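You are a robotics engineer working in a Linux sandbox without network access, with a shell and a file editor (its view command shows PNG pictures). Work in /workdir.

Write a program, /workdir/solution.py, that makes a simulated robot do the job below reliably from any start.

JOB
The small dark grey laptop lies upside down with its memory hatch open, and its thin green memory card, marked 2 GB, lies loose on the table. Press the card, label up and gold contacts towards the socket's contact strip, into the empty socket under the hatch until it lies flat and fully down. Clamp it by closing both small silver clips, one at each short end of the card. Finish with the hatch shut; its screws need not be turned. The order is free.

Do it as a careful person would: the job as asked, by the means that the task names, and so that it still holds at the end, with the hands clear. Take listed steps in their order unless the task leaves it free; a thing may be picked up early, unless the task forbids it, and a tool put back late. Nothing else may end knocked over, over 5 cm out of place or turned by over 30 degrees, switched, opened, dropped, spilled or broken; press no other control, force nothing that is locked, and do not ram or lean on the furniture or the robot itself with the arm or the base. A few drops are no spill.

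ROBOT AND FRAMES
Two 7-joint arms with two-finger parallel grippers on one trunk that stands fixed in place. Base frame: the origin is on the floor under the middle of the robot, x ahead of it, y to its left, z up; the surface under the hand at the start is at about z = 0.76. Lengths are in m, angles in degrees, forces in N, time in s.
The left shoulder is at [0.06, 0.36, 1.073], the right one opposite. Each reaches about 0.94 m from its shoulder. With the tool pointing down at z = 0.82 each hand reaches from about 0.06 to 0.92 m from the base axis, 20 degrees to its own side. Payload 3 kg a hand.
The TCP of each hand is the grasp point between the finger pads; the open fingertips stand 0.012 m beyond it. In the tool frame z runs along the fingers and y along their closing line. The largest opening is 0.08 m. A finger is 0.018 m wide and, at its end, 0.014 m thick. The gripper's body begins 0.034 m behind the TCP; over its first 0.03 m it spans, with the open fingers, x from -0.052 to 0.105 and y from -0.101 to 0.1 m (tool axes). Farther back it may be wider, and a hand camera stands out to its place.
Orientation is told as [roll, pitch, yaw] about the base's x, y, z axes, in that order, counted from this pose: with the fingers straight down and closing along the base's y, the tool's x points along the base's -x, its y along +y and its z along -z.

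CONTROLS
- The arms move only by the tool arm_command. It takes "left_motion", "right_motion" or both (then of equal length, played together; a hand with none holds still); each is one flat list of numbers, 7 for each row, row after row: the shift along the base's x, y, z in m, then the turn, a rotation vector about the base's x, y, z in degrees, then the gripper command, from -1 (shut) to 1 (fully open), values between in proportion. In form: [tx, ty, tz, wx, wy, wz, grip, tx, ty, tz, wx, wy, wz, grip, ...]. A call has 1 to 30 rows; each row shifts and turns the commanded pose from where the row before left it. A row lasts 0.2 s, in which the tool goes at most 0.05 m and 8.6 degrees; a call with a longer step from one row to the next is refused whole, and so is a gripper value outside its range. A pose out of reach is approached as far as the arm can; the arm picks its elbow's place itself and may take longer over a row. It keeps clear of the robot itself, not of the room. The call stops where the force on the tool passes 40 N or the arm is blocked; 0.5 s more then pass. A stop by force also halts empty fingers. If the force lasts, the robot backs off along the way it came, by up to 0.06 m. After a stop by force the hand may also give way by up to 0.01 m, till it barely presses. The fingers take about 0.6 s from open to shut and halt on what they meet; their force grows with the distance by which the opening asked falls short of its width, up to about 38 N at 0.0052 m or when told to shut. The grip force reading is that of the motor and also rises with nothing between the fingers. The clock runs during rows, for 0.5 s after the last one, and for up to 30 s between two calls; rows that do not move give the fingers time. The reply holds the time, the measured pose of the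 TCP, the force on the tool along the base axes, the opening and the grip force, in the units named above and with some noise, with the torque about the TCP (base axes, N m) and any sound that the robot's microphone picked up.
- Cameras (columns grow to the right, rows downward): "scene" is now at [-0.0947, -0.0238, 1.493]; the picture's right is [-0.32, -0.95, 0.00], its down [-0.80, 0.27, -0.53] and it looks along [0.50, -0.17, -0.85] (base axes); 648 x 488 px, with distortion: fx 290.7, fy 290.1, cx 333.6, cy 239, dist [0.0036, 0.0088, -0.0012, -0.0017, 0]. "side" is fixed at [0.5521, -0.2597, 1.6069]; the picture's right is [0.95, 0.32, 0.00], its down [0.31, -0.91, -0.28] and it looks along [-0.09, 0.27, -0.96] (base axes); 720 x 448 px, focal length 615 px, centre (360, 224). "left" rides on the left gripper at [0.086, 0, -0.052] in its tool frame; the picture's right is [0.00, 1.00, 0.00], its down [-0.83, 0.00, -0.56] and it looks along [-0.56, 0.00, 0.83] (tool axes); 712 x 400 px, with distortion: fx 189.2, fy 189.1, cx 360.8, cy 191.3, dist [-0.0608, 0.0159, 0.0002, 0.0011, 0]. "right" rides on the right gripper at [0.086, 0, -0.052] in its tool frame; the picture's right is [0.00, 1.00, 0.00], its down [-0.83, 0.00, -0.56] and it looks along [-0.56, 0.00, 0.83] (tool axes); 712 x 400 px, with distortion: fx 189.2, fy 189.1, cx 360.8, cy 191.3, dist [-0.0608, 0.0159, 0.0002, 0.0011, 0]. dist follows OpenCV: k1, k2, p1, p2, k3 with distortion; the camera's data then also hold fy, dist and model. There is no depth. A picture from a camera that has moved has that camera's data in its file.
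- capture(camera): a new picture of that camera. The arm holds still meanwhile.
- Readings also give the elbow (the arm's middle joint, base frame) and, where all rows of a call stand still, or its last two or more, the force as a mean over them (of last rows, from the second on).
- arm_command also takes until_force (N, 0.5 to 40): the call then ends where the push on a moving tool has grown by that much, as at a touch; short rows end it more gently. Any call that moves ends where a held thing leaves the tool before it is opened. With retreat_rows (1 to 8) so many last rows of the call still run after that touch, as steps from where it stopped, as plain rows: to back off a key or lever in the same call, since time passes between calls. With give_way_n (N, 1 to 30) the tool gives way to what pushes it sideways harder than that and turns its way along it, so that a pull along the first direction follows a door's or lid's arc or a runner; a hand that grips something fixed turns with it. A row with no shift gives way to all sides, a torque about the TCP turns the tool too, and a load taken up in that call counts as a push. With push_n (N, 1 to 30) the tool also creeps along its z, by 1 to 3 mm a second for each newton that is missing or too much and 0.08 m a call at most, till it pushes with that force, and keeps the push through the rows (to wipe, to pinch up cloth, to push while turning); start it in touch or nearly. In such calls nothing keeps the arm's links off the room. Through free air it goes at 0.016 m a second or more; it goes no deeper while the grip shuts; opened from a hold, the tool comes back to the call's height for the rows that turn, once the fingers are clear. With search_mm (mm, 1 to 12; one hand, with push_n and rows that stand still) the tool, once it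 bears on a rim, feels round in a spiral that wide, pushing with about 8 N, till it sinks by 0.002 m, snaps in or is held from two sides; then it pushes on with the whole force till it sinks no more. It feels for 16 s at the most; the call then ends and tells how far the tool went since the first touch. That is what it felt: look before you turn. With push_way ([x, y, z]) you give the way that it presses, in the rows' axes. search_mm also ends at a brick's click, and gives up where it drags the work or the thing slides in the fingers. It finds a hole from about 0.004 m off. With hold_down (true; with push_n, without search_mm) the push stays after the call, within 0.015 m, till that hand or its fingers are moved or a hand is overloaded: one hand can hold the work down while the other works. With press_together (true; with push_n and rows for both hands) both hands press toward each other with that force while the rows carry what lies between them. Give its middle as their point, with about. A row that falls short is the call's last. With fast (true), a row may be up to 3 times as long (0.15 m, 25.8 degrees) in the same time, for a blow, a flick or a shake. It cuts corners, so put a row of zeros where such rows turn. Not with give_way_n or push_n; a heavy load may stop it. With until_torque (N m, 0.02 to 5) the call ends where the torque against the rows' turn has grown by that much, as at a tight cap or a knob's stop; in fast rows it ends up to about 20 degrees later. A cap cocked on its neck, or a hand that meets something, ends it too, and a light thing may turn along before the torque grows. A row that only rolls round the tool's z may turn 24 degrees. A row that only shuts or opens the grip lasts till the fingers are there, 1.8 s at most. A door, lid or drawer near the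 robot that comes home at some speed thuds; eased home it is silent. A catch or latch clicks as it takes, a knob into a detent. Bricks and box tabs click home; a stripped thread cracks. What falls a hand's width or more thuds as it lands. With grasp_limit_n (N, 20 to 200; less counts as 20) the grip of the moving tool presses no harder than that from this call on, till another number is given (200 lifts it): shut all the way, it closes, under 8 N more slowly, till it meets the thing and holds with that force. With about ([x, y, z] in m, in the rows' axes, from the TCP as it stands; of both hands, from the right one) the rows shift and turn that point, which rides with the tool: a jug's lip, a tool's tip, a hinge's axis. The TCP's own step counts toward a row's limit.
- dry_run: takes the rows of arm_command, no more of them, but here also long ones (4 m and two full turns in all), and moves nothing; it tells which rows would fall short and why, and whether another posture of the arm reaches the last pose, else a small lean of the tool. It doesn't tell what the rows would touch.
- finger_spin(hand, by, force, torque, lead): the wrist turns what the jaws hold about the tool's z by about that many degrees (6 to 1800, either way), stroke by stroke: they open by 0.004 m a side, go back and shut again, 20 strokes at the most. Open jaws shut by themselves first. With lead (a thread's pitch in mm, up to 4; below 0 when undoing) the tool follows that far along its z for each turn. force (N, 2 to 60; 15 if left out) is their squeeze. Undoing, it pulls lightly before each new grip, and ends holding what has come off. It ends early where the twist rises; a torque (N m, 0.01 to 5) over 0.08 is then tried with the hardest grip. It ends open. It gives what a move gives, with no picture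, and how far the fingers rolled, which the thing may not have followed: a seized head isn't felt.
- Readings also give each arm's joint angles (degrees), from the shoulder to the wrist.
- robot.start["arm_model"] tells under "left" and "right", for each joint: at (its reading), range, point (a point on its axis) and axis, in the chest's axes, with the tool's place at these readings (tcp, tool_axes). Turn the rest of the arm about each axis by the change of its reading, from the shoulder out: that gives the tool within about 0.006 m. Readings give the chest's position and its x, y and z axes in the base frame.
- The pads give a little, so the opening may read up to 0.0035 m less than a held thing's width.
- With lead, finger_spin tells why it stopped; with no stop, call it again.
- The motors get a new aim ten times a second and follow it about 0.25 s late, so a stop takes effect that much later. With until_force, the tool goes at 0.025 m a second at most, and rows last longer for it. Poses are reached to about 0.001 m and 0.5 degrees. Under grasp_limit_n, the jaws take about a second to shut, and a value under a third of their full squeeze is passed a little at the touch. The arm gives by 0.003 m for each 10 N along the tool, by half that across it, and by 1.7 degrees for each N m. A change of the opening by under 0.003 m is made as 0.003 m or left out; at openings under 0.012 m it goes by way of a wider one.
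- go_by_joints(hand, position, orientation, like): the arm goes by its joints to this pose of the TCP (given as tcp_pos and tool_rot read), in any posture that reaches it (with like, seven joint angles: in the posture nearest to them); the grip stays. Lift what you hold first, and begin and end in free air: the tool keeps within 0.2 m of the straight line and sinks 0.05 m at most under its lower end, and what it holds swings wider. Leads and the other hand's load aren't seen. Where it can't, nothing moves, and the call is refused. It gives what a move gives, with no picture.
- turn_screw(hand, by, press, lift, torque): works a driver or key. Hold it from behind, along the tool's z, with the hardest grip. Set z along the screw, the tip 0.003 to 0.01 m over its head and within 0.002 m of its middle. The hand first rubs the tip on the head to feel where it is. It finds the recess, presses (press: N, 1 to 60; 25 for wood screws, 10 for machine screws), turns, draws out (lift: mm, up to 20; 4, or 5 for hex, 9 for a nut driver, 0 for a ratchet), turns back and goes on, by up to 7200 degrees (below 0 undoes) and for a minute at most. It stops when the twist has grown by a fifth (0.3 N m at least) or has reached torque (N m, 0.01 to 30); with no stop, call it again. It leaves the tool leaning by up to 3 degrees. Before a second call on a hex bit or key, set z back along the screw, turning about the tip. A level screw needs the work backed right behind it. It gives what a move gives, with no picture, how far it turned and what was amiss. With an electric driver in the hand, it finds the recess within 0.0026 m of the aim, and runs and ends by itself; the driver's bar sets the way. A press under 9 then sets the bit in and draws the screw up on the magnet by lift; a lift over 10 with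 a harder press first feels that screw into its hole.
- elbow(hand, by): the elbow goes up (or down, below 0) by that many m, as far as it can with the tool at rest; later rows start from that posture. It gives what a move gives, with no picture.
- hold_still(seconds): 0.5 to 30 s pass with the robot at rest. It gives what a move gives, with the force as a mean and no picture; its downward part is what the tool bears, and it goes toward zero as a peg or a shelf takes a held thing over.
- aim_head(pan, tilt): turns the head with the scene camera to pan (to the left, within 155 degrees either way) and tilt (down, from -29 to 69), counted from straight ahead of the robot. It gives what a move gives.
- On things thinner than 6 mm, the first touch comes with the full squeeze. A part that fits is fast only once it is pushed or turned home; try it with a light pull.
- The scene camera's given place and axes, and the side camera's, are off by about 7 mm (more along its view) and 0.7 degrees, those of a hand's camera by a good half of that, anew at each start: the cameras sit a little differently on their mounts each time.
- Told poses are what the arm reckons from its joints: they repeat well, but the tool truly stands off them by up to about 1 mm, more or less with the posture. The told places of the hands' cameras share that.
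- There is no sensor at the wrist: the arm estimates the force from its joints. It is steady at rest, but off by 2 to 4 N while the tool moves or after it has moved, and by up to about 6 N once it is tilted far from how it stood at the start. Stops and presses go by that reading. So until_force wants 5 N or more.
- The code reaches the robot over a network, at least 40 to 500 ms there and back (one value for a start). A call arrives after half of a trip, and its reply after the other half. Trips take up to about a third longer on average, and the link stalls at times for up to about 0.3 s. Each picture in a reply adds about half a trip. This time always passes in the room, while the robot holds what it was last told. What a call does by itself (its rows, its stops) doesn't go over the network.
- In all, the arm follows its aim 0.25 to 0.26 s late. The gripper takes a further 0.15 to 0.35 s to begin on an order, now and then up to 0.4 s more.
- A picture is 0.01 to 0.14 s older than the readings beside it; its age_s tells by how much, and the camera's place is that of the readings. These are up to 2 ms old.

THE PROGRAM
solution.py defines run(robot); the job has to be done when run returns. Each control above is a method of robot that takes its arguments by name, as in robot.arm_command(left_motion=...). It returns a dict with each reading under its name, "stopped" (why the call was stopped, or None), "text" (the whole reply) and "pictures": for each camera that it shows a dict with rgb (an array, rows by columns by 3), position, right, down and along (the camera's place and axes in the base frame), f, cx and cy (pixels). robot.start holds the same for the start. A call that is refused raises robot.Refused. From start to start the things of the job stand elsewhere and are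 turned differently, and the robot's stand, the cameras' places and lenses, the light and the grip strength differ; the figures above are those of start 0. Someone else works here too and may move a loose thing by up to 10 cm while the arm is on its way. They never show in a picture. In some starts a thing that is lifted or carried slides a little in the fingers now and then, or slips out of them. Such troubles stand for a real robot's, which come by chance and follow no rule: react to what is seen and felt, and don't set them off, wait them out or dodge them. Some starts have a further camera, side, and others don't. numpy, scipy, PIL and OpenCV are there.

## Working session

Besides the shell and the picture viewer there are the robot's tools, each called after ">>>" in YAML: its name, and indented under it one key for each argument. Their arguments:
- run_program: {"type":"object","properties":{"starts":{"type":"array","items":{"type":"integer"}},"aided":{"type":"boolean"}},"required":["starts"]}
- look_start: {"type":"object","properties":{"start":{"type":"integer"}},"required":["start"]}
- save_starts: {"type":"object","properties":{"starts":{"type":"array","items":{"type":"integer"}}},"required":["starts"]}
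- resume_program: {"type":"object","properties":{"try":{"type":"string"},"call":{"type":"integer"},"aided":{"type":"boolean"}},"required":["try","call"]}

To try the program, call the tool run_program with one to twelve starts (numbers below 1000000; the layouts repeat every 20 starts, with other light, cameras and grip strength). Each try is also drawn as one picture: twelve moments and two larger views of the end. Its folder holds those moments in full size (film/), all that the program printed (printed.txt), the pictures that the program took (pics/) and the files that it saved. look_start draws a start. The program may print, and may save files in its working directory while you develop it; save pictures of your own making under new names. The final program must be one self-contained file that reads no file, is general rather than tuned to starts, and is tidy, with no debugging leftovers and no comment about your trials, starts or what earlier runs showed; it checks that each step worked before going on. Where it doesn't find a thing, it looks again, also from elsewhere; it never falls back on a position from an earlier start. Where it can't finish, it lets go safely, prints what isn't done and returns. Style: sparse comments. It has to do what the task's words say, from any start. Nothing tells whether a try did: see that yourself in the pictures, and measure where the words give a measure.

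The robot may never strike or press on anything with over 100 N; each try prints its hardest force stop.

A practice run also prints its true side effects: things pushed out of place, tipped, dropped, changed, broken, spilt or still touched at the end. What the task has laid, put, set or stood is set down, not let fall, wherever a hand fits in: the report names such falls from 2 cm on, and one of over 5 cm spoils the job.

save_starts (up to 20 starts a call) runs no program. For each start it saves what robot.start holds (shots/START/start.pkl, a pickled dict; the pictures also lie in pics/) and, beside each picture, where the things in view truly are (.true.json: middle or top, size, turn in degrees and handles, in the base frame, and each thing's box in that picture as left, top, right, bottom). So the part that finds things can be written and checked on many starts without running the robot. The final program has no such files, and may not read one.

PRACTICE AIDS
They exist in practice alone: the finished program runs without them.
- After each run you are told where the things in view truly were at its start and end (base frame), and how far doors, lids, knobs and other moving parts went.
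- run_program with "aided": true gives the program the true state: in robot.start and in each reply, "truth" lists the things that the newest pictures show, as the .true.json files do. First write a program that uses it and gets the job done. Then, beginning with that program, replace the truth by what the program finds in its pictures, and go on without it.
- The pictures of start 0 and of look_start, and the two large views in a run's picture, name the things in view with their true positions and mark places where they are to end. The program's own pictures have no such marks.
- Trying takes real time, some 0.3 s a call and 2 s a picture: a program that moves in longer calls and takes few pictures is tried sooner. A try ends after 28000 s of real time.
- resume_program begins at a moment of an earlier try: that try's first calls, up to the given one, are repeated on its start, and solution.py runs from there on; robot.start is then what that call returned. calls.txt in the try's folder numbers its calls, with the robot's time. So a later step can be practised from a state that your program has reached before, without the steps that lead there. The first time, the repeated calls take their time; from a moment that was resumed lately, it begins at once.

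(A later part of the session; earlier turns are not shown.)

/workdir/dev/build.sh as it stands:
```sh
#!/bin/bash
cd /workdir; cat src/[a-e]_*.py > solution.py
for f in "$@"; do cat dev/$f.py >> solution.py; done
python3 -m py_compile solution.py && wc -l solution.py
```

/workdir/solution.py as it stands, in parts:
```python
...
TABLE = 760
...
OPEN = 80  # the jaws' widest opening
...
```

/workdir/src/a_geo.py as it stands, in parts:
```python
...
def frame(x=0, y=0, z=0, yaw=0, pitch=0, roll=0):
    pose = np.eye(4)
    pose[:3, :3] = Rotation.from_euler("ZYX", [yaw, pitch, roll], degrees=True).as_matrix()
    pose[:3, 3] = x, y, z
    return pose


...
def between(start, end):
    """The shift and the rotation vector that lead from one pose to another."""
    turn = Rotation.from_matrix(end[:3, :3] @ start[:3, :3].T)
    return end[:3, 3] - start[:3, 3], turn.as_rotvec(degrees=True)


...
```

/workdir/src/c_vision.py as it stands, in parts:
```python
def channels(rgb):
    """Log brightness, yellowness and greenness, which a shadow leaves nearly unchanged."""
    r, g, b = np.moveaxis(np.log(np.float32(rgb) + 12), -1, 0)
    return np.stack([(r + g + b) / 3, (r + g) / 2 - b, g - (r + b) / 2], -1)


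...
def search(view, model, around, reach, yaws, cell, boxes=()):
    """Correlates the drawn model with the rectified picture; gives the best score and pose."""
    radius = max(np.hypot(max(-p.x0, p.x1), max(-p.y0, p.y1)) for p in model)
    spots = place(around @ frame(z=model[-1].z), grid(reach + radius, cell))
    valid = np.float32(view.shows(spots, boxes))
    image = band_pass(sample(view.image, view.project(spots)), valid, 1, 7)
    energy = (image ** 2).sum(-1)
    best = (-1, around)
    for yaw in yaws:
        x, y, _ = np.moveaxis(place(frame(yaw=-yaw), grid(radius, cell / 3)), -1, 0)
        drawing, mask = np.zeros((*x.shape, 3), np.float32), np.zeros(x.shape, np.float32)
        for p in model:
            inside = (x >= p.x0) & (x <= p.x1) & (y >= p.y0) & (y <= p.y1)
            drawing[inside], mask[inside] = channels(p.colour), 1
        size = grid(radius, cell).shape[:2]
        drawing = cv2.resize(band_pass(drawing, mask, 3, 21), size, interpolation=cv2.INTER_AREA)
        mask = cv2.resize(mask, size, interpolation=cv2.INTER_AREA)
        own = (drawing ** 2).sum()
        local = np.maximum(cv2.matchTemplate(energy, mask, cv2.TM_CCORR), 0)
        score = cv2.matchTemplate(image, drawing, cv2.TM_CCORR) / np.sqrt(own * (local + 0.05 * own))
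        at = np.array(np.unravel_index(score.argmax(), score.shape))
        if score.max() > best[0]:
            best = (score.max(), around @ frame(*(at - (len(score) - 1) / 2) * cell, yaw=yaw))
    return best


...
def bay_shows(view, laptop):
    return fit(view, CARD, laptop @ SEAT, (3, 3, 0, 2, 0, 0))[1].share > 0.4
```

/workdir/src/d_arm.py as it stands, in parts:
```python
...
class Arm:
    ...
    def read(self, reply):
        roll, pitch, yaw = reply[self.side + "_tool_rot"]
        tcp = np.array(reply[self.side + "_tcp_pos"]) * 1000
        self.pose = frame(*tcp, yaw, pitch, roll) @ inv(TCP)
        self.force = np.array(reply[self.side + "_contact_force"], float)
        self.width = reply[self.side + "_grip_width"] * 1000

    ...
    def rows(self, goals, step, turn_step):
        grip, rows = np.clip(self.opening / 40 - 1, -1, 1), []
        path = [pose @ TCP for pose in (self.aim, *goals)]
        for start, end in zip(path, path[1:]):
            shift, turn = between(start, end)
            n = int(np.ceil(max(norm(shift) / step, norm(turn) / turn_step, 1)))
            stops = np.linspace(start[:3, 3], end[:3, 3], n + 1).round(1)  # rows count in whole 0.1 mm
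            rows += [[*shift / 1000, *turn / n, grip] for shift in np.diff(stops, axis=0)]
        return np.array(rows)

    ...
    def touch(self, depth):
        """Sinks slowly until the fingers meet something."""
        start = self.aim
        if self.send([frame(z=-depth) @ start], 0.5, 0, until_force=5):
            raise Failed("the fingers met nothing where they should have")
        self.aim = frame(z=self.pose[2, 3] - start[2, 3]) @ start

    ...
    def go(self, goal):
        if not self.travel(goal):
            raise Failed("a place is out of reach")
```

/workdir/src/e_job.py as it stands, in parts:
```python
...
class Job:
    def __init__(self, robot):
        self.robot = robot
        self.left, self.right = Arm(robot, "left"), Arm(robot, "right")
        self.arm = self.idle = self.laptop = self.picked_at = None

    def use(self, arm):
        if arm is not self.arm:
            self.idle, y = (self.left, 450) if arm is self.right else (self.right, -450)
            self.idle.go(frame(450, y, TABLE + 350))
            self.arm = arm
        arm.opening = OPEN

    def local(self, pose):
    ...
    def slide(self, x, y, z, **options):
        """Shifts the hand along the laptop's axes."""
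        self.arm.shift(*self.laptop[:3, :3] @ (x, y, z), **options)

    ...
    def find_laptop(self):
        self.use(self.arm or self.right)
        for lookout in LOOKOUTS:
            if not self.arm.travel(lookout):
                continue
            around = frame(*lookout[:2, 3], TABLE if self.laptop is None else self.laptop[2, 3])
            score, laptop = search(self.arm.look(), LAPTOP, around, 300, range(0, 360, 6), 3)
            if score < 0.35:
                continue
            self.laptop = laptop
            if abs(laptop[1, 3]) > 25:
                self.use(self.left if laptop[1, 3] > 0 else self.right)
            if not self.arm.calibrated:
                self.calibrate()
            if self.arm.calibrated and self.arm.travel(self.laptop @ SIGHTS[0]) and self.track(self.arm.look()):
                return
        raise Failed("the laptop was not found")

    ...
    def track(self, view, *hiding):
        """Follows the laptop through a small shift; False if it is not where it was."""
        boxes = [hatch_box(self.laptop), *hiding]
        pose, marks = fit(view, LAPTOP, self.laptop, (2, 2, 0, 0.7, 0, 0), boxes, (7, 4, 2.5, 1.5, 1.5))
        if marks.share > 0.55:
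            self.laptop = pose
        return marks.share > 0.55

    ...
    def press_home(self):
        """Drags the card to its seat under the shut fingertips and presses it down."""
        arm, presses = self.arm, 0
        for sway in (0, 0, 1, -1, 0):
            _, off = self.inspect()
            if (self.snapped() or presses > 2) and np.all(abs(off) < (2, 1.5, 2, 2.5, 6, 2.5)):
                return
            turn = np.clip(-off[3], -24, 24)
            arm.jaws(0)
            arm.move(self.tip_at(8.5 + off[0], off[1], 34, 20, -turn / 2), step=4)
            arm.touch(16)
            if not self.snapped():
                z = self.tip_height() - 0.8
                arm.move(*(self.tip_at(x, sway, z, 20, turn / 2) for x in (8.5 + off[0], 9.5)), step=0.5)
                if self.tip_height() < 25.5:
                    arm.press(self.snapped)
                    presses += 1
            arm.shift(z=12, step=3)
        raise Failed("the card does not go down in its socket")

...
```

>>> resume_program:
  try: "041_start700"
  call: 99

```text
start 700: the program ran to its end; ended at 234 s after 12 calls; force stops 0; side effects: none; picture: runs/042_start700/film.png
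truly, at the start (base frame, m): small laptop middle [0.57, -0.05, 0.773], turned 90.0 degrees; left memory clip middle [0.572, -0.089, 0.782], turned to 65.0 degrees (shut 0.0, open 65.0); memory hatch middle [0.525, -0.05, 0.825], turned to 118.2 degrees (shut 0.0, open 120.0); kitchen scale middle [0.47, 0.23, 0.769], turned -90.0 degrees; drinking glass middle [0.68, 0.41, 0.815], turned 90.0 degrees; kitchen scale tare button middle [0.384, 0.175, 0.779], slid to -0.0 (shut 0.0, open 0.002); water beaker middle [0.81, 0.42, 0.825], turned 90.0 degrees; memory module middle [0.41, 0.0, 0.762], turned 90.0 degrees; microfibre cloth middle [0.899, 0.151, 0.763], its own corners [[1.076, -0.006, 0.763], [1.055, 0.317, 0.764], [0.732, 0.302, 0.763], [0.753, -0.02, 0.765]], 100% lying open; parts bin middle [0.65, 0.63, 0.797], turned 160.0 degrees
truly, at the end (base frame, m): small laptop middle [0.572, -0.051, 0.773], turned 90.0 degrees; left memory clip middle [0.574, -0.086, 0.784], turned to -0.0 degrees (shut 0.0, open 65.0); memory hatch middle [0.59, -0.051, 0.788], turned to 1.1 degrees (shut 0.0, open 120.0); left hatch screw middle [0.619, -0.091, 0.791], turned to -0.0 degrees (shut 0.0, open 1440.0); right hatch screw middle [0.619, -0.011, 0.791], turned to -0.0 degrees (shut 0.0, open 1440.0); memory module middle [0.582, -0.051, 0.782], turned 90.0 degrees; pliers middle [0.797, -0.167, 0.768], turned 100.0 degrees; kitchen scale middle [0.47, 0.23, 0.769], turned -90.0 degrees; kitchen scale tare button middle [0.384, 0.175, 0.779], slid to -0.0 (shut 0.0, open 0.002); microfibre cloth middle [0.899, 0.151, 0.763], its own corners [[1.076, -0.006, 0.763], [1.055, 0.317, 0.764], [0.732, 0.302, 0.763], [0.753, -0.02, 0.765]], 100% lying open; drinking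 glass middle [0.68, 0.41, 0.815], turned 90.0 degrees; spray bottle middle [0.98, -0.25, 0.895], turned 120.0 degrees; parts bin middle [0.65, 0.63, 0.797], turned 160.0 degrees
truly, parts that move: left memory clip turns from 0 (shut) to 65 (open) degrees: 65 at the start, 0 to 65 on the way, -0 at the end; memory hatch turns from 0 (shut) to 120 (open) degrees: 118.2 at the start, 1.1 to 119.1 on the way, 1.1 at the end; kitchen scale tare button slides from 0 (shut) to 2 (open) mm: -0 at the start, -0 to -0 on the way, -0 at the end; spray bottle trigger turns from 0 (shut) to 20 (open) degrees: -0 at the start, -0 to -0 on the way, -0 at the end; left hatch screw turns from 0 (shut) to 1440 (open) degrees: -0 at the start, -0 to -0 on the way, -0 at the end; right hatch screw turns from 0 (shut) to 1440 (open) degrees: -0 at the start, -0 to -0 on the way, -0 at the end
[45.74  0.16 36.35 -0.2  -0.2  -0.2 ] [-0.5  0.   0.6]
[45.76  0.16 36.35 -0.2  -0.3  -0.2 ] [-1.   0.2  3.1] 
[45.78  0.16 36.25 -0.2  -0.4  -0.2 ] [-2.7 -1.1  7.2] 
[45.78  0.16 36.25 -0.2  -0.4  -0.2 ] [-3.7 -1.7  9.5] 
[45.8   0.18 36.25 -0.2  -0.5  -0.1 ] [-5.7 -2.8 13.3] 
[45.8   0.28 36.25 -0.2  -0.5  -0.1 ] [-6.5 -3.  15.5] 
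[46.35  0.58 36.15 -0.2  -0.7  -0.1 ] [-7.  -3.3 17.4] 
[46.35  0.6  36.15 -0.2  -0.7   0.  ] [-7.9 -2.8 19.3]
```

```bash
cd /workdir && for f in runs/0[34]*_start*/verbose.txt; do grep -A1 "look [0-9]* shut_hatch" $f | grep "fit card" | tail -1 | awk '{print $4, $5}'; done | sort -n | awk '{printf "%s/%s ", $1,$2}'; echo; for f in runs/0[34]*_start*/verbose.txt; do grep "^   inspect" $f | tail -1; done | tr -d '[]' | python3 -c "
import sys,numpy as np
a=np.array([[float(x) for x in l.split()[1:]] for l in sys.stdin]); print(len(a)); print(np.percentile(a,[0,5,50,95,100],axis=0).round(1))"
```

```text
0.01/n1 0.21/n18 0.21/n18 0.21/n18 0.21/n18 0.21/n18 0.21/n18 0.21/n18 0.21/n18 0.21/n18 0.21/n18 0.21/n18 0.21/n18 0.21/n18 0.21/n18 0.21/n18 0.21/n18 0.21/n18 0.21/n18 0.21/n18 0.21/n18 0.21/n18 0.21/n18 0.21/n18 0.21/n18 0.21/n18 0.21/n18 0.21/n18 0.21/n18 0.21/n18 0.21/n18 0.21/n18 0.21/n18 0.21/n18 0.21/n18 0.21/n18 0.21/n18 0.21/n20 0.23/n19 0.23/n19 0.23/n19 0.23/n19 0.23/n19 0.23/n19 0.23/n19 0.23/n19 0.23/n19 0.23/n19 0.23/n19 0.25/n21 0.26/n22 
55
[[ -4.1  -0.6  -0.4 -23.5  -8.3  -2.6]
 [ -1.8  -0.2  -0.2  -2.1  -2.   -1.2]
 [ -0.6   0.1   0.3  -0.5  -0.6  -0.2]
 [ -0.    1.9   1.4   0.4   0.4   0.7]
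 [  2.8   5.1   4.1  34.3   0.5   2.6]]
```

```bash
cd /workdir && cp -r src dev/src_before_tidy && python3 - <<'EOF'
def edit(p, *pairs):
    s=open(p).read()
    for a,b in pairs:
        assert s.count(a)==1,(p,a,s.count(a))
        s=s.replace(a,b)
    open(p,'w').write(s)
edit('src/a_geo.py',
 ('''    """The shift and the rotation vector that lead from one pose to another."""\n''',''))
edit('src/c_vision.py',
 ('''            inside = (x >= p.x0) & (x <= p.x1) & (y >= p.y0) & (y <= p.y1)
            drawing[inside], mask[inside] = channels(p.colour), 1''','''            within = (x >= p.x0) & (x <= p.x1) & (y >= p.y0) & (y <= p.y1)
            drawing[within], mask[within] = channels(p.colour), 1'''),
 ('.share > 0.4','.share > 0.5'))
edit('src/d_arm.py',
 ('''            rows += [[*shift / 1000, *turn / n, grip] for shift in np.diff(stops, axis=0)]''',
  '''            rows += [[*stride / 1000, *turn / n, grip] for stride in np.diff(stops, axis=0)]'''),
 ('''        """Sinks slowly until the fingers meet something."""\n''',''))
edit('src/e_job.py',
 ('''        self.arm = self.idle = self.laptop = self.picked_at = None

    def use(self, arm):
        if arm is not self.arm:
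            self.idle, y = (self.left, 450) if arm is self.right else (self.right, -450)
            self.idle.go(frame(450, y, TABLE + 350))
            self.arm = arm
        arm.opening = OPEN
''','''        self.arm, self.idle = self.right, self.left
        self.laptop = self.picked_at = None

    def use(self, arm):
        self.arm, (self.idle, y) = arm, (self.left, 450) if arm is self.right else (self.right, -450)
        self.idle.go(frame(450, y, TABLE + 350))
        arm.opening = OPEN
'''),
 ('self.use(self.arm or self.right)','self.use(self.arm)'),
 ('''        """Shifts the hand along the laptop's axes."""\n''',''),
 ('(2, 1.5, 2, 2.5, 6, 2.5)','(2, 1.5, 3, 2.5, 6, 2.5)'))
EOF
sed -i 's/^    def use(self, arm):$/&/' src/e_job.py
python3 - <<'EOF'
p='/workdir/src/e_job.py'; s=open(p).read()
a='''        self.arm, (self.idle, y) = arm, (self.left, 450) if arm is self.right else (self.right, -450)
        self.idle.go(frame(450, y, TABLE + 350))
        arm.opening = OPEN
'''
b='''        self.arm, arm.opening = arm, OPEN
        self.idle, y = (self.left, 450) if arm is self.right else (self.right, -450)
        self.idle.go(frame(450, y, TABLE + 350))
'''
assert a in s; open(p,'w').write(s.replace(a,b))
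EOF
dev/build.sh trace; python3 -m pyflakes solution.py 2>/dev/null | head; awk 'length>120' solution.py | head -3
```

```text
793 solution.py
            r.append(t['name'].replace('memory ','')+' '+(str(t['now']) if 'now' in t else f"{t['centre']} y{t['yaw']} t{t['tilt']}"))
    note('      t%.1f'%reply['time'],f.f_code.co_name,rel(self.pose),'F',self.force,'w%.1f'%self.width,' | '.join(ex).replace("the force on the tool changed by as much as was asked; the commanded pose now lies on the row's line, as far along as the tool got",'touch')[:250])
trace(globals(),'search',lambda r,v,m,a,reach,*_:None if reach==30 and m is LAPTOP else '%s %.2f %s'%(kind(m),r[0],rel(r[1])))
```

>>> run_program:
  starts: [710,711,712,713,714,715,716,717,718,719]

```text
start 710: the program ran to its end; ended at 181 s after 107 calls; force stops 0; side effects: none; picture: runs/043_start710/film.png
truly, at the start (base frame, m): small laptop middle [0.57, 0.05, 0.773], turned 90.0 degrees; left memory clip middle [0.572, 0.011, 0.782], turned to 65.0 degrees (shut 0.0, open 65.0); memory hatch middle [0.525, 0.05, 0.825], turned to 118.2 degrees (shut 0.0, open 120.0); kitchen scale middle [0.47, 0.33, 0.769], turned -90.0 degrees; drinking glass middle [0.68, 0.51, 0.815], turned 90.0 degrees; kitchen scale tare button middle [0.384, 0.275, 0.779], slid to -0.0 (shut 0.0, open 0.002); water beaker middle [0.81, 0.52, 0.825], turned 90.0 degrees; memory module middle [0.41, 0.1, 0.762], turned 90.0 degrees; pliers middle [0.797, -0.067, 0.768], turned 100.0 degrees; microfibre cloth middle [0.899, 0.251, 0.763], its own corners [[1.076, 0.094, 0.763], [1.055, 0.417, 0.764], [0.732, 0.402, 0.763], [0.753, 0.08, 0.765]], 100% lying open
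truly, at the end (base frame, m): small laptop middle [0.571, 0.049, 0.773], turned 90.0 degrees; memory hatch middle [0.589, 0.049, 0.788], turned to 1.1 degrees (shut 0.0, open 120.0); left hatch screw middle [0.619, 0.009, 0.791], turned to 0.0 degrees (shut 0.0, open 1440.0); memory module middle [0.581, 0.049, 0.782], turned 90.0 degrees; right hatch screw middle [0.618, 0.089, 0.791], turned to 0.0 degrees (shut 0.0, open 1440.0); pliers middle [0.797, -0.067, 0.768], turned 100.0 degrees; kitchen scale tare button middle [0.384, 0.275, 0.779], slid to -0.0 (shut 0.0, open 0.002); kitchen scale middle [0.47, 0.33, 0.769], turned -90.0 degrees
truly, parts that move: left memory clip turns from 0 (shut) to 65 (open) degrees: 65 at the start, -0 to 65 on the way, -0 at the end; memory hatch turns from 0 (shut) to 120 (open) degrees: 118.2 at the start, 1.1 to 118.9 on the way, 1.1 at the end; kitchen scale tare button slides from 0 (shut) to 2 (open) mm: -0 at the start, -0 to -0 on the way, -0 at the end; right memory clip turns from 0 (shut) to 65 (open) degrees: 65 at the start, -0 to 65 on the way, -0 at the end; left hatch screw turns from 0 (shut) to 1440 (open) degrees: -0 at the start, -0 to -0 on the way, 0 at the end; right hatch screw turns from 0 (shut) to 1440 (open) degrees: -0 at the start, -0 to -0 on the way, 0 at the end; spray bottle trigger turns from 0 (shut) to 20 (open) degrees: -0 at the start, -0 to -0 on the way, -0 at the end

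start 711: the program ran to its end; ended at 207 s after 108 calls; force stops 0; side effects: none; picture: runs/043_start711/film.png
truly, at the start (base frame, m): small laptop middle [0.47, -0.05, 0.773], turned 90.0 degrees; left memory clip middle [0.472, -0.089, 0.782], turned to 65.0 degrees (shut 0.0, open 65.0); right memory clip middle [0.472, -0.01, 0.782], turned to 65.0 degrees (shut 0.0, open 65.0); memory hatch middle [0.425, -0.05, 0.825], turned to 118.2 degrees (shut 0.0, open 120.0); microfibre cloth middle [0.799, 0.151, 0.763], its own corners [[0.976, -0.006, 0.763], [0.955, 0.317, 0.764], [0.632, 0.302, 0.763], [0.653, -0.02, 0.765]], 100% lying open; water beaker middle [0.71, 0.42, 0.825], turned 90.0 degrees; drinking glass middle [0.58, 0.41, 0.815], turned 90.0 degrees; kitchen scale middle [0.37, 0.23, 0.769], turned -90.0 degrees; pliers middle [0.697, -0.167, 0.768], turned 100.0 degrees; spray bottle trigger middle [0.898, -0.281, 0.985], turned to -0.0 degrees (shut 0.0, open 20.0); kitchen scale tare button middle [0.284, 0.175, 0.779], slid to -0.0 (shut 0.0, open 0.002); spray bottle middle [0.88, -0.25, 0.895], turned 120.0 degrees
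truly, at the end (base frame, m): small laptop middle [0.471, -0.051, 0.773], turned 90.0 degrees; memory hatch middle [0.489, -0.051, 0.788], turned to 1.1 degrees (shut 0.0, open 120.0); memory module middle [0.481, -0.051, 0.782], turned 90.0 degrees; drinking glass middle [0.58, 0.41, 0.815], turned 90.0 degrees; pliers middle [0.697, -0.167, 0.768], turned 100.0 degrees; kitchen scale middle [0.37, 0.23, 0.769], turned -90.0 degrees; parts bin middle [0.55, 0.63, 0.797], turned 160.0 degrees; microfibre cloth middle [0.799, 0.151, 0.763], its own corners [[0.976, -0.006, 0.763], [0.955, 0.317, 0.764], [0.632, 0.302, 0.763], [0.653, -0.02, 0.765]], 100% lying open; kitchen scale tare button middle [0.284, 0.175, 0.779], slid to -0.0 (shut 0.0, open 0.002); water beaker middle [0.71, 0.42, 0.825], turned 90.0 degrees
truly, parts that move: left memory clip turns from 0 (shut) to 65 (open) degrees: 65 at the start, -0 to 65 on the way, -0 at the end; right memory clip turns from 0 (shut) to 65 (open) degrees: 65 at the start, -0 to 65 on the way, -0 at the end; memory hatch turns from 0 (shut) to 120 (open) degrees: 118.2 at the start, 1.1 to 119.2 on the way, 1.1 at the end; spray bottle trigger turns from 0 (shut) to 20 (open) degrees: -0 at the start, -0 to -0 on the way, -0 at the end; kitchen scale tare button slides from 0 (shut) to 2 (open) mm: -0 at the start, -0 to -0 on the way, -0 at the end; left hatch screw turns from 0 (shut) to 1440 (open) degrees: -0 at the start, -0 to -0 on the way, 0 at the end; right hatch screw turns from 0 (shut) to 1440 (open) degrees: -0 at the start, -0 to -0 on the way, 0 at the end

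start 712: the program ran to its end; ended at 181 s after 108 calls; force stops 0; side effects: none; picture: runs/043_start712/film.png
truly, at the start (base frame, m): small laptop middle [0.47, -0.1, 0.773], turned 90.0 degrees; memory hatch middle [0.425, -0.1, 0.825], turned to 118.2 degrees (shut 0.0, open 120.0); kitchen scale tare button middle [0.284, 0.125, 0.779], slid to -0.0 (shut 0.0, open 0.002); kitchen scale middle [0.37, 0.18, 0.769], turned -90.0 degrees; memory module middle [0.31, -0.05, 0.762], turned 90.0 degrees; pliers middle [0.697, -0.217, 0.768], turned 100.0 degrees; spray bottle trigger middle [0.898, -0.331, 0.985], turned to -0.0 degrees (shut 0.0, open 20.0); spray bottle middle [0.88, -0.3, 0.895], turned 120.0 degrees
truly, at the end (base frame, m): small laptop middle [0.47, -0.1, 0.773], turned 90.0 degrees; memory hatch middle [0.488, -0.1, 0.788], turned to 1.1 degrees (shut 0.0, open 120.0); memory module middle [0.48, -0.1, 0.782], turned 89.0 degrees; drinking glass middle [0.58, 0.36, 0.815], turned 90.0 degrees; kitchen scale middle [0.37, 0.18, 0.769], turned -90.0 degrees; parts bin middle [0.55, 0.58, 0.797], turned 160.0 degrees; kitchen scale tare button middle [0.284, 0.125, 0.779], slid to -0.0 (shut 0.0, open 0.002); pliers middle [0.697, -0.217, 0.768], turned 100.0 degrees; microfibre cloth middle [0.799, 0.101, 0.763], its own corners [[0.976, -0.056, 0.763], [0.955, 0.267, 0.764], [0.632, 0.252, 0.763], [0.653, -0.07, 0.765]], 100% lying open; water beaker middle [0.71, 0.37, 0.825], turned 90.0 degrees
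truly, parts that move: memory hatch turns from 0 (shut) to 120 (open) degrees: 118.2 at the start, 1.1 to 119 on the way, 1.1 at the end; kitchen scale tare button slides from 0 (shut) to 2 (open) mm: -0 at the start, -0 to -0 on the way, -0 at the end; spray bottle trigger turns from 0 (shut) to 20 (open) degrees: -0 at the start, -0 to -0 on the way, -0 at the end; left memory clip turns from 0 (shut) to 65 (open) degrees: 65 at the start, -0 to 65 on the way, -0 at the end; right memory clip turns from 0 (shut) to 65 (open) degrees: 65 at the start, -0 to 65 on the way, 0 at the end; left hatch screw turns from 0 (shut) to 1440 (open) degrees: -0 at the start, -0 to -0 on the way, 0 at the end; right hatch screw turns from 0 (shut) to 1440 (open) degrees: -0 at the start, -0 to -0 on the way, -0 at the end

start 713: the program ran to its end; ended at 211 s after 108 calls; force stops 0; side effects: none; picture: runs/043_start713/film.png
truly, at the start (base frame, m): small laptop middle [0.47, 0.05, 0.773], turned 90.0 degrees; right memory clip middle [0.472, 0.09, 0.782], turned to 65.0 degrees (shut 0.0, open 65.0); memory hatch middle [0.425, 0.05, 0.825], turned to 118.2 degrees (shut 0.0, open 120.0); kitchen scale middle [0.37, 0.33, 0.769], turned -90.0 degrees; spray bottle trigger middle [0.898, -0.181, 0.985], turned to -0.0 degrees (shut 0.0, open 20.0); pliers middle [0.697, -0.067, 0.768], turned 100.0 degrees; kitchen scale tare button middle [0.284, 0.275, 0.779], slid to -0.0 (shut 0.0, open 0.002); spray bottle middle [0.88, -0.15, 0.895], turned 120.0 degrees; drinking glass middle [0.58, 0.51, 0.815], turned 90.0 degrees; memory module middle [0.31, 0.1, 0.762], turned 90.0 degrees; water beaker middle [0.71, 0.52, 0.825], turned 90.0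 degrees; microfibre cloth middle [0.799, 0.251, 0.763], its own corners [[0.976, 0.094, 0.763], [0.955, 0.417, 0.764], [0.632, 0.402, 0.763], [0.653, 0.08, 0.765]], 100% lying open
truly, at the end (base frame, m): small laptop middle [0.47, 0.05, 0.773], turned 90.0 degrees; memory hatch middle [0.488, 0.05, 0.788], turned to 1.1 degrees (shut 0.0, open 120.0); left hatch screw middle [0.517, 0.01, 0.791], turned to 0.0 degrees (shut 0.0, open 1440.0); right hatch screw middle [0.517, 0.09, 0.791], turned to 0.0 degrees (shut 0.0, open 1440.0); memory module middle [0.48, 0.05, 0.782], turned 90.0 degrees; pliers middle [0.697, -0.067, 0.768], turned 100.0 degrees; spray bottle trigger middle [0.898, -0.181, 0.985], turned to -0.0 degrees (shut 0.0, open 20.0); spray bottle middle [0.88, -0.15, 0.895], turned 120.0 degrees; microfibre cloth middle [0.799, 0.251, 0.763], its own corners [[0.976, 0.094, 0.763], [0.955, 0.417, 0.764], [0.632, 0.402, 0.763], [0.653, 0.08, 0.765]], 100% lying open
truly, parts that move: right memory clip turns from 0 (shut) to 65 (open) degrees: 65 at the start, -0 to 65 on the way, -0 at the end; memory hatch turns from 0 (shut) to 120 (open) degrees: 118.2 at the start, 1.1 to 118.9 on the way, 1.1 at the end; spray bottle trigger turns from 0 (shut) to 20 (open) degrees: -0 at the start, -0 to -0 on the way, -0 at the end; kitchen scale tare button slides from 0 (shut) to 2 (open) mm: -0 at the start, -0 to -0 on the way, -0 at the end; left memory clip turns from 0 (shut) to 65 (open) degrees: 65 at the start, -0 to 65 on the way, -0 at the end; left hatch screw turns from 0 (shut) to 1440 (open) degrees: -0 at the start, -0 to -0 on the way, 0 at the end; right hatch screw turns from 0 (shut) to 1440 (open) degrees: -0 at the start,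 -0 to -0 on the way, 0 at the end

start 714: the program ran to its end; ended at 188 s after 109 calls; force stops 0; side effects: none; picture: runs/043_start714/film.png
truly, at the start (base frame, m): small laptop middle [0.47, 0.05, 0.773], turned 90.0 degrees; left memory clip middle [0.472, 0.011, 0.782], turned to 65.0 degrees (shut 0.0, open 65.0); right memory clip middle [0.472, 0.09, 0.782], turned to 65.0 degrees (shut 0.0, open 65.0); memory hatch middle [0.425, 0.05, 0.825], turned to 118.2 degrees (shut 0.0, open 120.0); spray bottle trigger middle [0.898, -0.181, 0.985], turned to -0.0 degrees (shut 0.0, open 20.0); pliers middle [0.697, -0.067, 0.768], turned 100.0 degrees; spray bottle middle [0.88, -0.15, 0.895], turned 120.0 degrees; drinking glass middle [0.58, 0.51, 0.815], turned 90.0 degrees; kitchen scale middle [0.37, 0.33, 0.769], turned -90.0 degrees; microfibre cloth middle [0.799, 0.251, 0.763], its own corners [[0.976, 0.094, 0.763], [0.955, 0.417, 0.764], [0.632, 0.402, 0.763], [0.653, 0.08, 0.765]], 100% lying open; water beaker middle [0.71, 0.52, 0.825], turned 90.0 degrees; kitchen scale tare button middle [0.284, 0.275, 0.779], slid to -0.0 (shut 0.0, open 0.002); memory module middle [0.31, 0.1, 0.762], turned 90.0 degrees
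truly, at the end (base frame, m): small laptop middle [0.47, 0.049, 0.773], turned 90.0 degrees; memory hatch middle [0.488, 0.049, 0.788], turned to 1.1 degrees (shut 0.0, open 120.0); left hatch screw middle [0.517, 0.009, 0.791], turned to 0.0 degrees (shut 0.0, open 1440.0); right hatch screw middle [0.517, 0.089, 0.791], turned to 0.0 degrees (shut 0.0, open 1440.0); memory module middle [0.48, 0.049, 0.782], turned 89.0 degrees; pliers middle [0.697, -0.067, 0.768], turned 100.0 degrees; spray bottle trigger middle [0.898, -0.181, 0.985], turned to -0.0 degrees (shut 0.0, open 20.0); spray bottle middle [0.88, -0.15, 0.895], turned 120.0 degrees; microfibre cloth middle [0.799, 0.251, 0.763], its own corners [[0.976, 0.094, 0.763], [0.955, 0.417, 0.764], [0.632, 0.402, 0.763], [0.653, 0.08, 0.765]], 100% lying open
truly, parts that move: left memory clip turns from 0 (shut) to 65 (open) degrees: 65 at the start, -0 to 65 on the way, -0 at the end; right memory clip turns from 0 (shut) to 65 (open) degrees: 65 at the start, -0 to 65 on the way, 0 at the end; memory hatch turns from 0 (shut) to 120 (open) degrees: 118.2 at the start, 1.1 to 118.8 on the way, 1.1 at the end; spray bottle trigger turns from 0 (shut) to 20 (open) degrees: -0 at the start, -0 to -0 on the way, -0 at the end; kitchen scale tare button slides from 0 (shut) to 2 (open) mm: -0 at the start, -0 to -0 on the way, -0 at the end; left hatch screw turns from 0 (shut) to 1440 (open) degrees: -0 at the start, -0 to -0 on the way, 0 at the end; right hatch screw turns from 0 (shut) to 1440 (open) degrees: -0 at the start, -0 to -0 on the way, 0 at the end

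start 715: the program ran to its end; ended at 186 s after 107 calls; force stops 0; side effects: none; picture: runs/043_start715/film.png
truly, at the start (base frame, m): small laptop middle [0.47, 0.05, 0.773], turned 90.0 degrees; left memory clip middle [0.472, 0.011, 0.782], turned to 65.0 degrees (shut 0.0, open 65.0); right memory clip middle [0.472, 0.09, 0.782], turned to 65.0 degrees (shut 0.0, open 65.0); memory hatch middle [0.425, 0.05, 0.825], turned to 118.2 degrees (shut 0.0, open 120.0); spray bottle trigger middle [0.898, -0.181, 0.985], turned to -0.0 degrees (shut 0.0, open 20.0); pliers middle [0.697, -0.067, 0.768], turned 100.0 degrees; spray bottle middle [0.88, -0.15, 0.895], turned 120.0 degrees; drinking glass middle [0.58, 0.51, 0.815], turned 90.0 degrees; water beaker middle [0.71, 0.52, 0.825], turned 90.0 degrees; kitchen scale middle [0.37, 0.33, 0.769], turned -90.0 degrees; microfibre cloth middle [0.799, 0.251, 0.763], its own corners [[0.976, 0.094, 0.763], [0.955, 0.417, 0.764], [0.632, 0.402, 0.763], [0.653, 0.08, 0.765]], 100% lying open; kitchen scale tare button middle [0.284, 0.275, 0.779], slid to -0.0 (shut 0.0, open 0.002)
truly, at the end (base frame, m): small laptop middle [0.473, 0.049, 0.773], turned 90.0 degrees; memory hatch middle [0.491, 0.049, 0.788], turned to 1.1 degrees (shut 0.0, open 120.0); left hatch screw middle [0.52, 0.009, 0.791], turned to 0.0 degrees (shut 0.0, open 1440.0); right hatch screw middle [0.52, 0.089, 0.791], turned to -0.0 degrees (shut 0.0, open 1440.0); memory module middle [0.483, 0.049, 0.782], turned 89.0 degrees; pliers middle [0.697, -0.067, 0.768], turned 100.0 degrees; spray bottle trigger middle [0.898, -0.181, 0.985], turned to -0.0 degrees (shut 0.0, open 20.0); spray bottle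 middle [0.88, -0.15, 0.895], turned 120.0 degrees; microfibre cloth middle [0.799, 0.251, 0.763], its own corners [[0.976, 0.094, 0.763], [0.955, 0.417, 0.764], [0.632, 0.402, 0.763], [0.653, 0.08, 0.765]], 100% lying open
truly, parts that move: left memory clip turns from 0 (shut) to 65 (open) degrees: 65 at the start, 0.1 to 65 on the way, 0.1 at the end; right memory clip turns from 0 (shut) to 65 (open) degrees: 65 at the start, -0 to 65 on the way, 0 at the end; memory hatch turns from 0 (shut) to 120 (open) degrees: 118.2 at the start, 1.1 to 119.4 on the way, 1.1 at the end; spray bottle trigger turns from 0 (shut) to 20 (open) degrees: -0 at the start, -0 to -0 on the way, -0 at the end; kitchen scale tare button slides from 0 (shut) to 2 (open) mm: -0 at the start, -0 to -0 on the way, -0 at the end; left hatch screw turns from 0 (shut) to 1440 (open) degrees: -0 at the start, -0 to -0 on the way, 0 at the end; right hatch screw turns from 0 (shut) to 1440 (open) degrees: -0 at the start, -0 to -0 on the way, -0 at the end

start 716: the program ran to its end; ended at 205 s after 107 calls; force stops 0; side effects: none; picture: runs/043_start716/film.png
truly, at the start (base frame, m): small laptop middle [0.57, 0.1, 0.773], turned 90.0 degrees; left memory clip middle [0.572, 0.061, 0.782], turned to 65.0 degrees (shut 0.0, open 65.0); memory hatch middle [0.525, 0.1, 0.825], turned to 118.2 degrees (shut 0.0, open 120.0); kitchen scale middle [0.47, 0.38, 0.769], turned -90.0 degrees; kitchen scale tare button middle [0.384, 0.325, 0.779], slid to -0.0 (shut 0.0, open 0.002); memory module middle [0.41, 0.15, 0.762], turned 90.0 degrees; pliers middle [0.797, -0.017, 0.768], turned 100.0 degrees; drinking glass middle [0.68, 0.56, 0.815], turned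 90.0 degrees
truly, at the end (base frame, m): small laptop middle [0.573, 0.098, 0.773], turned 90.0 degrees; left memory clip middle [0.575, 0.062, 0.784], turned to -0.0 degrees (shut 0.0, open 65.0); memory hatch middle [0.591, 0.098, 0.788], turned to 1.1 degrees (shut 0.0, open 120.0); left hatch screw middle [0.62, 0.058, 0.791], turned to 0.0 degrees (shut 0.0, open 1440.0); memory module middle [0.583, 0.098, 0.782], turned 89.0 degrees; right hatch screw middle [0.62, 0.138, 0.791], turned to 0.0 degrees (shut 0.0, open 1440.0); pliers middle [0.797, -0.017, 0.768], turned 100.0 degrees; kitchen scale tare button middle [0.384, 0.325, 0.779], slid to -0.0 (shut 0.0, open 0.002)
truly, parts that move: left memory clip turns from 0 (shut) to 65 (open) degrees: 65 at the start, -0 to 65 on the way, -0 at the end; memory hatch turns from 0 (shut) to 120 (open) degrees: 118.2 at the start, 1.1 to 119.3 on the way, 1.1 at the end; kitchen scale tare button slides from 0 (shut) to 2 (open) mm: -0 at the start, -0 to -0 on the way, -0 at the end; right memory clip turns from 0 (shut) to 65 (open) degrees: 65 at the start, -0 to 65 on the way, -0 at the end; left hatch screw turns from 0 (shut) to 1440 (open) degrees: -0 at the start, -0 to -0 on the way, 0 at the end; right hatch screw turns from 0 (shut) to 1440 (open) degrees: -0 at the start, -0 to -0 on the way, 0 at the end; spray bottle trigger turns from 0 (shut) to 20 (open) degrees: -0 at the start, -0 to -0 on the way, -0 at the end

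start 717: the program ran to its end; ended at 184 s after 105 calls; force stops 0; side effects: none; picture: runs/043_start717/film.png
truly, at the start (base frame, m): small laptop middle [0.52, 0.0, 0.773], turned 90.0 degrees; left memory clip middle [0.522, -0.04, 0.782], turned to 65.0 degrees (shut 0.0, open 65.0); right memory clip middle [0.522, 0.04, 0.782], turned to 65.0 degrees (shut 0.0, open 65.0); memory hatch middle [0.475, 0.0, 0.825], turned to 118.2 degrees (shut 0.0, open 120.0); right hatch screw middle [0.459, 0.04, 0.85], turned to -0.0 degrees (shut 0.0, open 1440.0); pliers middle [0.747, -0.118, 0.768], turned 100.0 degrees; kitchen scale middle [0.42, 0.28, 0.769], turned -90.0 degrees; kitchen scale tare button middle [0.334, 0.225, 0.779], slid to -0.0 (shut 0.0, open 0.002); memory module middle [0.36, 0.05, 0.762], turned 90.0 degrees; spray bottle middle [0.93, -0.2, 0.895], turned 120.0 degrees; drinking glass middle [0.63, 0.46, 0.815], turned 90.0 degrees; water beaker middle [0.76, 0.47, 0.825], turned 90.0 degrees
truly, at the end (base frame, m): small laptop middle [0.521, -0.001, 0.773], turned 90.0 degrees; memory hatch middle [0.538, -0.001, 0.788], turned to 1.1 degrees (shut 0.0, open 120.0); memory module middle [0.531, -0.001, 0.782], turned 89.0 degrees; pliers middle [0.747, -0.118, 0.768], turned 100.0 degrees; drinking glass middle [0.63, 0.46, 0.815], turned 90.0 degrees; kitchen scale middle [0.42, 0.28, 0.769], turned -90.0 degrees; kitchen scale tare button middle [0.334, 0.225, 0.779], slid to -0.0 (shut 0.0, open 0.002); parts bin middle [0.6, 0.68, 0.797], turned 160.0 degrees; water beaker middle [0.76, 0.47, 0.825], turned 90.0 degrees
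truly, parts that move: left memory clip turns from 0 (shut) to 65 (open) degrees: 65 at the start, -0 to 65 on the way, -0 at the end; right memory clip turns from 0 (shut) to 65 (open) degrees: 65 at the start, 0 to 65 on the way, 0 at the end; memory hatch turns from 0 (shut) to 120 (open) degrees: 118.2 at the start, 1.1 to 119.3 on the way, 1.1 at the end; right hatch screw turns from 0 (shut) to 1440 (open) degrees: -0 at the start, -0 to -0 on the way, 0 at the end; kitchen scale tare button slides from 0 (shut) to 2 (open) mm: -0 at the start, -0 to -0 on the way, -0 at the end; left hatch screw turns from 0 (shut) to 1440 (open) degrees: -0 at the start, -0 to -0 on the way, 0 at the end

start 718: the program ran to its end; ended at 202 s after 108 calls; force stops 1, the hardest at 40 N; side effects: none; picture: runs/043_start718/film.png
truly, at the start (base frame, m): small laptop middle [0.47, 0.05, 0.773], turned 90.0 degrees; left memory clip middle [0.472, 0.01, 0.782], turned to 65.0 degrees (shut 0.0, open 65.0); right memory clip middle [0.472, 0.09, 0.782], turned to 65.0 degrees (shut 0.0, open 65.0); memory hatch middle [0.425, 0.05, 0.825], turned to 118.2 degrees (shut 0.0, open 120.0); pliers middle [0.697, -0.068, 0.768], turned 100.0 degrees; kitchen scale middle [0.37, 0.33, 0.769], turned -90.0 degrees; spray bottle trigger middle [0.898, -0.182, 0.985], turned to -0.0 degrees (shut 0.0, open 20.0); drinking glass middle [0.58, 0.51, 0.815], turned 90.0 degrees; spray bottle middle [0.88, -0.15, 0.895], turned 120.0 degrees; kitchen scale tare button middle [0.284, 0.275, 0.779], slid to -0.0 (shut 0.0, open 0.002); water beaker middle [0.71, 0.52, 0.825], turned 90.0 degrees; memory module middle [0.31, 0.1, 0.762], turned 90.0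 degrees; microfibre cloth middle [0.799, 0.251, 0.763], its own corners [[0.976, 0.093, 0.763], [0.955, 0.416, 0.764], [0.633, 0.402, 0.763], [0.653, 0.08, 0.765]], 100% lying open
truly, at the end (base frame, m): small laptop middle [0.47, 0.049, 0.773], turned 90.0 degrees; memory hatch middle [0.488, 0.049, 0.788], turned to 1.1 degrees (shut 0.0, open 120.0); left hatch screw middle [0.517, 0.009, 0.791], turned to 0.0 degrees (shut 0.0, open 1440.0); right hatch screw middle [0.517, 0.089, 0.791], turned to 0.0 degrees (shut 0.0, open 1440.0); memory module middle [0.48, 0.049, 0.782], turned 89.0 degrees; pliers middle [0.697, -0.068, 0.768], turned 100.0 degrees; spray bottle trigger middle [0.898, -0.182, 0.985], turned to -0.0 degrees (shut 0.0, open 20.0); spray bottle middle [0.88, -0.15, 0.895], turned 120.0 degrees; microfibre cloth middle [0.799, 0.251, 0.763], its own corners [[0.976, 0.093, 0.763], [0.955, 0.416, 0.764], [0.633, 0.402, 0.763], [0.653, 0.08, 0.765]], 100% lying open
truly, parts that move: left memory clip turns from 0 (shut) to 65 (open) degrees: 65 at the start, -0 to 65 on the way, -0 at the end; right memory clip turns from 0 (shut) to 65 (open) degrees: 65 at the start, 0 to 65 on the way, 0 at the end; memory hatch turns from 0 (shut) to 120 (open) degrees: 118.2 at the start, 1.1 to 119.1 on the way, 1.1 at the end; spray bottle trigger turns from 0 (shut) to 20 (open) degrees: -0 at the start, -0 to -0 on the way, -0 at the end; kitchen scale tare button slides from 0 (shut) to 2 (open) mm: -0 at the start, -0 to -0 on the way, -0 at the end; left hatch screw turns from 0 (shut) to 1440 (open) degrees: -0 at the start, -0 to -0 on the way, 0 at the end; right hatch screw turns from 0 (shut) to 1440 (open) degrees: -0 at the start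, -0 to -0 on the way, 0 at the end

start 719: the program ran to its end; ended at 216 s after 123 calls; force stops 0; side effects: none; picture: runs/043_start719/film.png
truly, at the start (base frame, m): small laptop middle [0.62, 0.1, 0.773], turned 90.0 degrees; memory hatch middle [0.575, 0.1, 0.825], turned to 118.2 degrees (shut 0.0, open 120.0); kitchen scale tare button middle [0.434, 0.325, 0.779], slid to -0.0 (shut 0.0, open 0.002); kitchen scale middle [0.52, 0.38, 0.769], turned -90.0 degrees; memory module middle [0.46, 0.15, 0.762], turned 90.0 degrees; pliers middle [0.847, -0.018, 0.768], turned 100.0 degrees
truly, at the end (base frame, m): small laptop middle [0.625, 0.098, 0.773], turned 90.0 degrees; memory hatch middle [0.643, 0.098, 0.788], turned to 1.1 degrees (shut 0.0, open 120.0); left hatch screw middle [0.672, 0.058, 0.791], turned to 0.0 degrees (shut 0.0, open 1440.0); memory module middle [0.635, 0.098, 0.782], turned 90.0 degrees; right hatch screw middle [0.672, 0.138, 0.791], turned to 0.0 degrees (shut 0.0, open 1440.0); pliers middle [0.847, -0.018, 0.768], turned 100.0 degrees; kitchen scale tare button middle [0.434, 0.325, 0.779], slid to -0.0 (shut 0.0, open 0.002)
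truly, parts that move: memory hatch turns from 0 (shut) to 120 (open) degrees: 118.2 at the start, 1.1 to 120 on the way, 1.1 at the end; kitchen scale tare button slides from 0 (shut) to 2 (open) mm: -0 at the start, -0 to -0 on the way, -0 at the end; left memory clip turns from 0 (shut) to 65 (open) degrees: 65 at the start, -0 to 65 on the way, -0 at the end; right memory clip turns from 0 (shut) to 65 (open) degrees: 65 at the start, -0 to 65 on the way, -0 at the end; left hatch screw turns from 0 (shut) to 1440 (open) degrees: -0 at the start, -0 to -0 on the way, 0 at the end; right hatch screw turns from 0 (shut) to 1440 (open) degrees: -0 at the start, -0 to -0 on the way, 0 at the end; spray bottle trigger turns from 0 (shut) to 20 (open) degrees: -0 at the start, -0 to -0 on the way, -0 at the end
```

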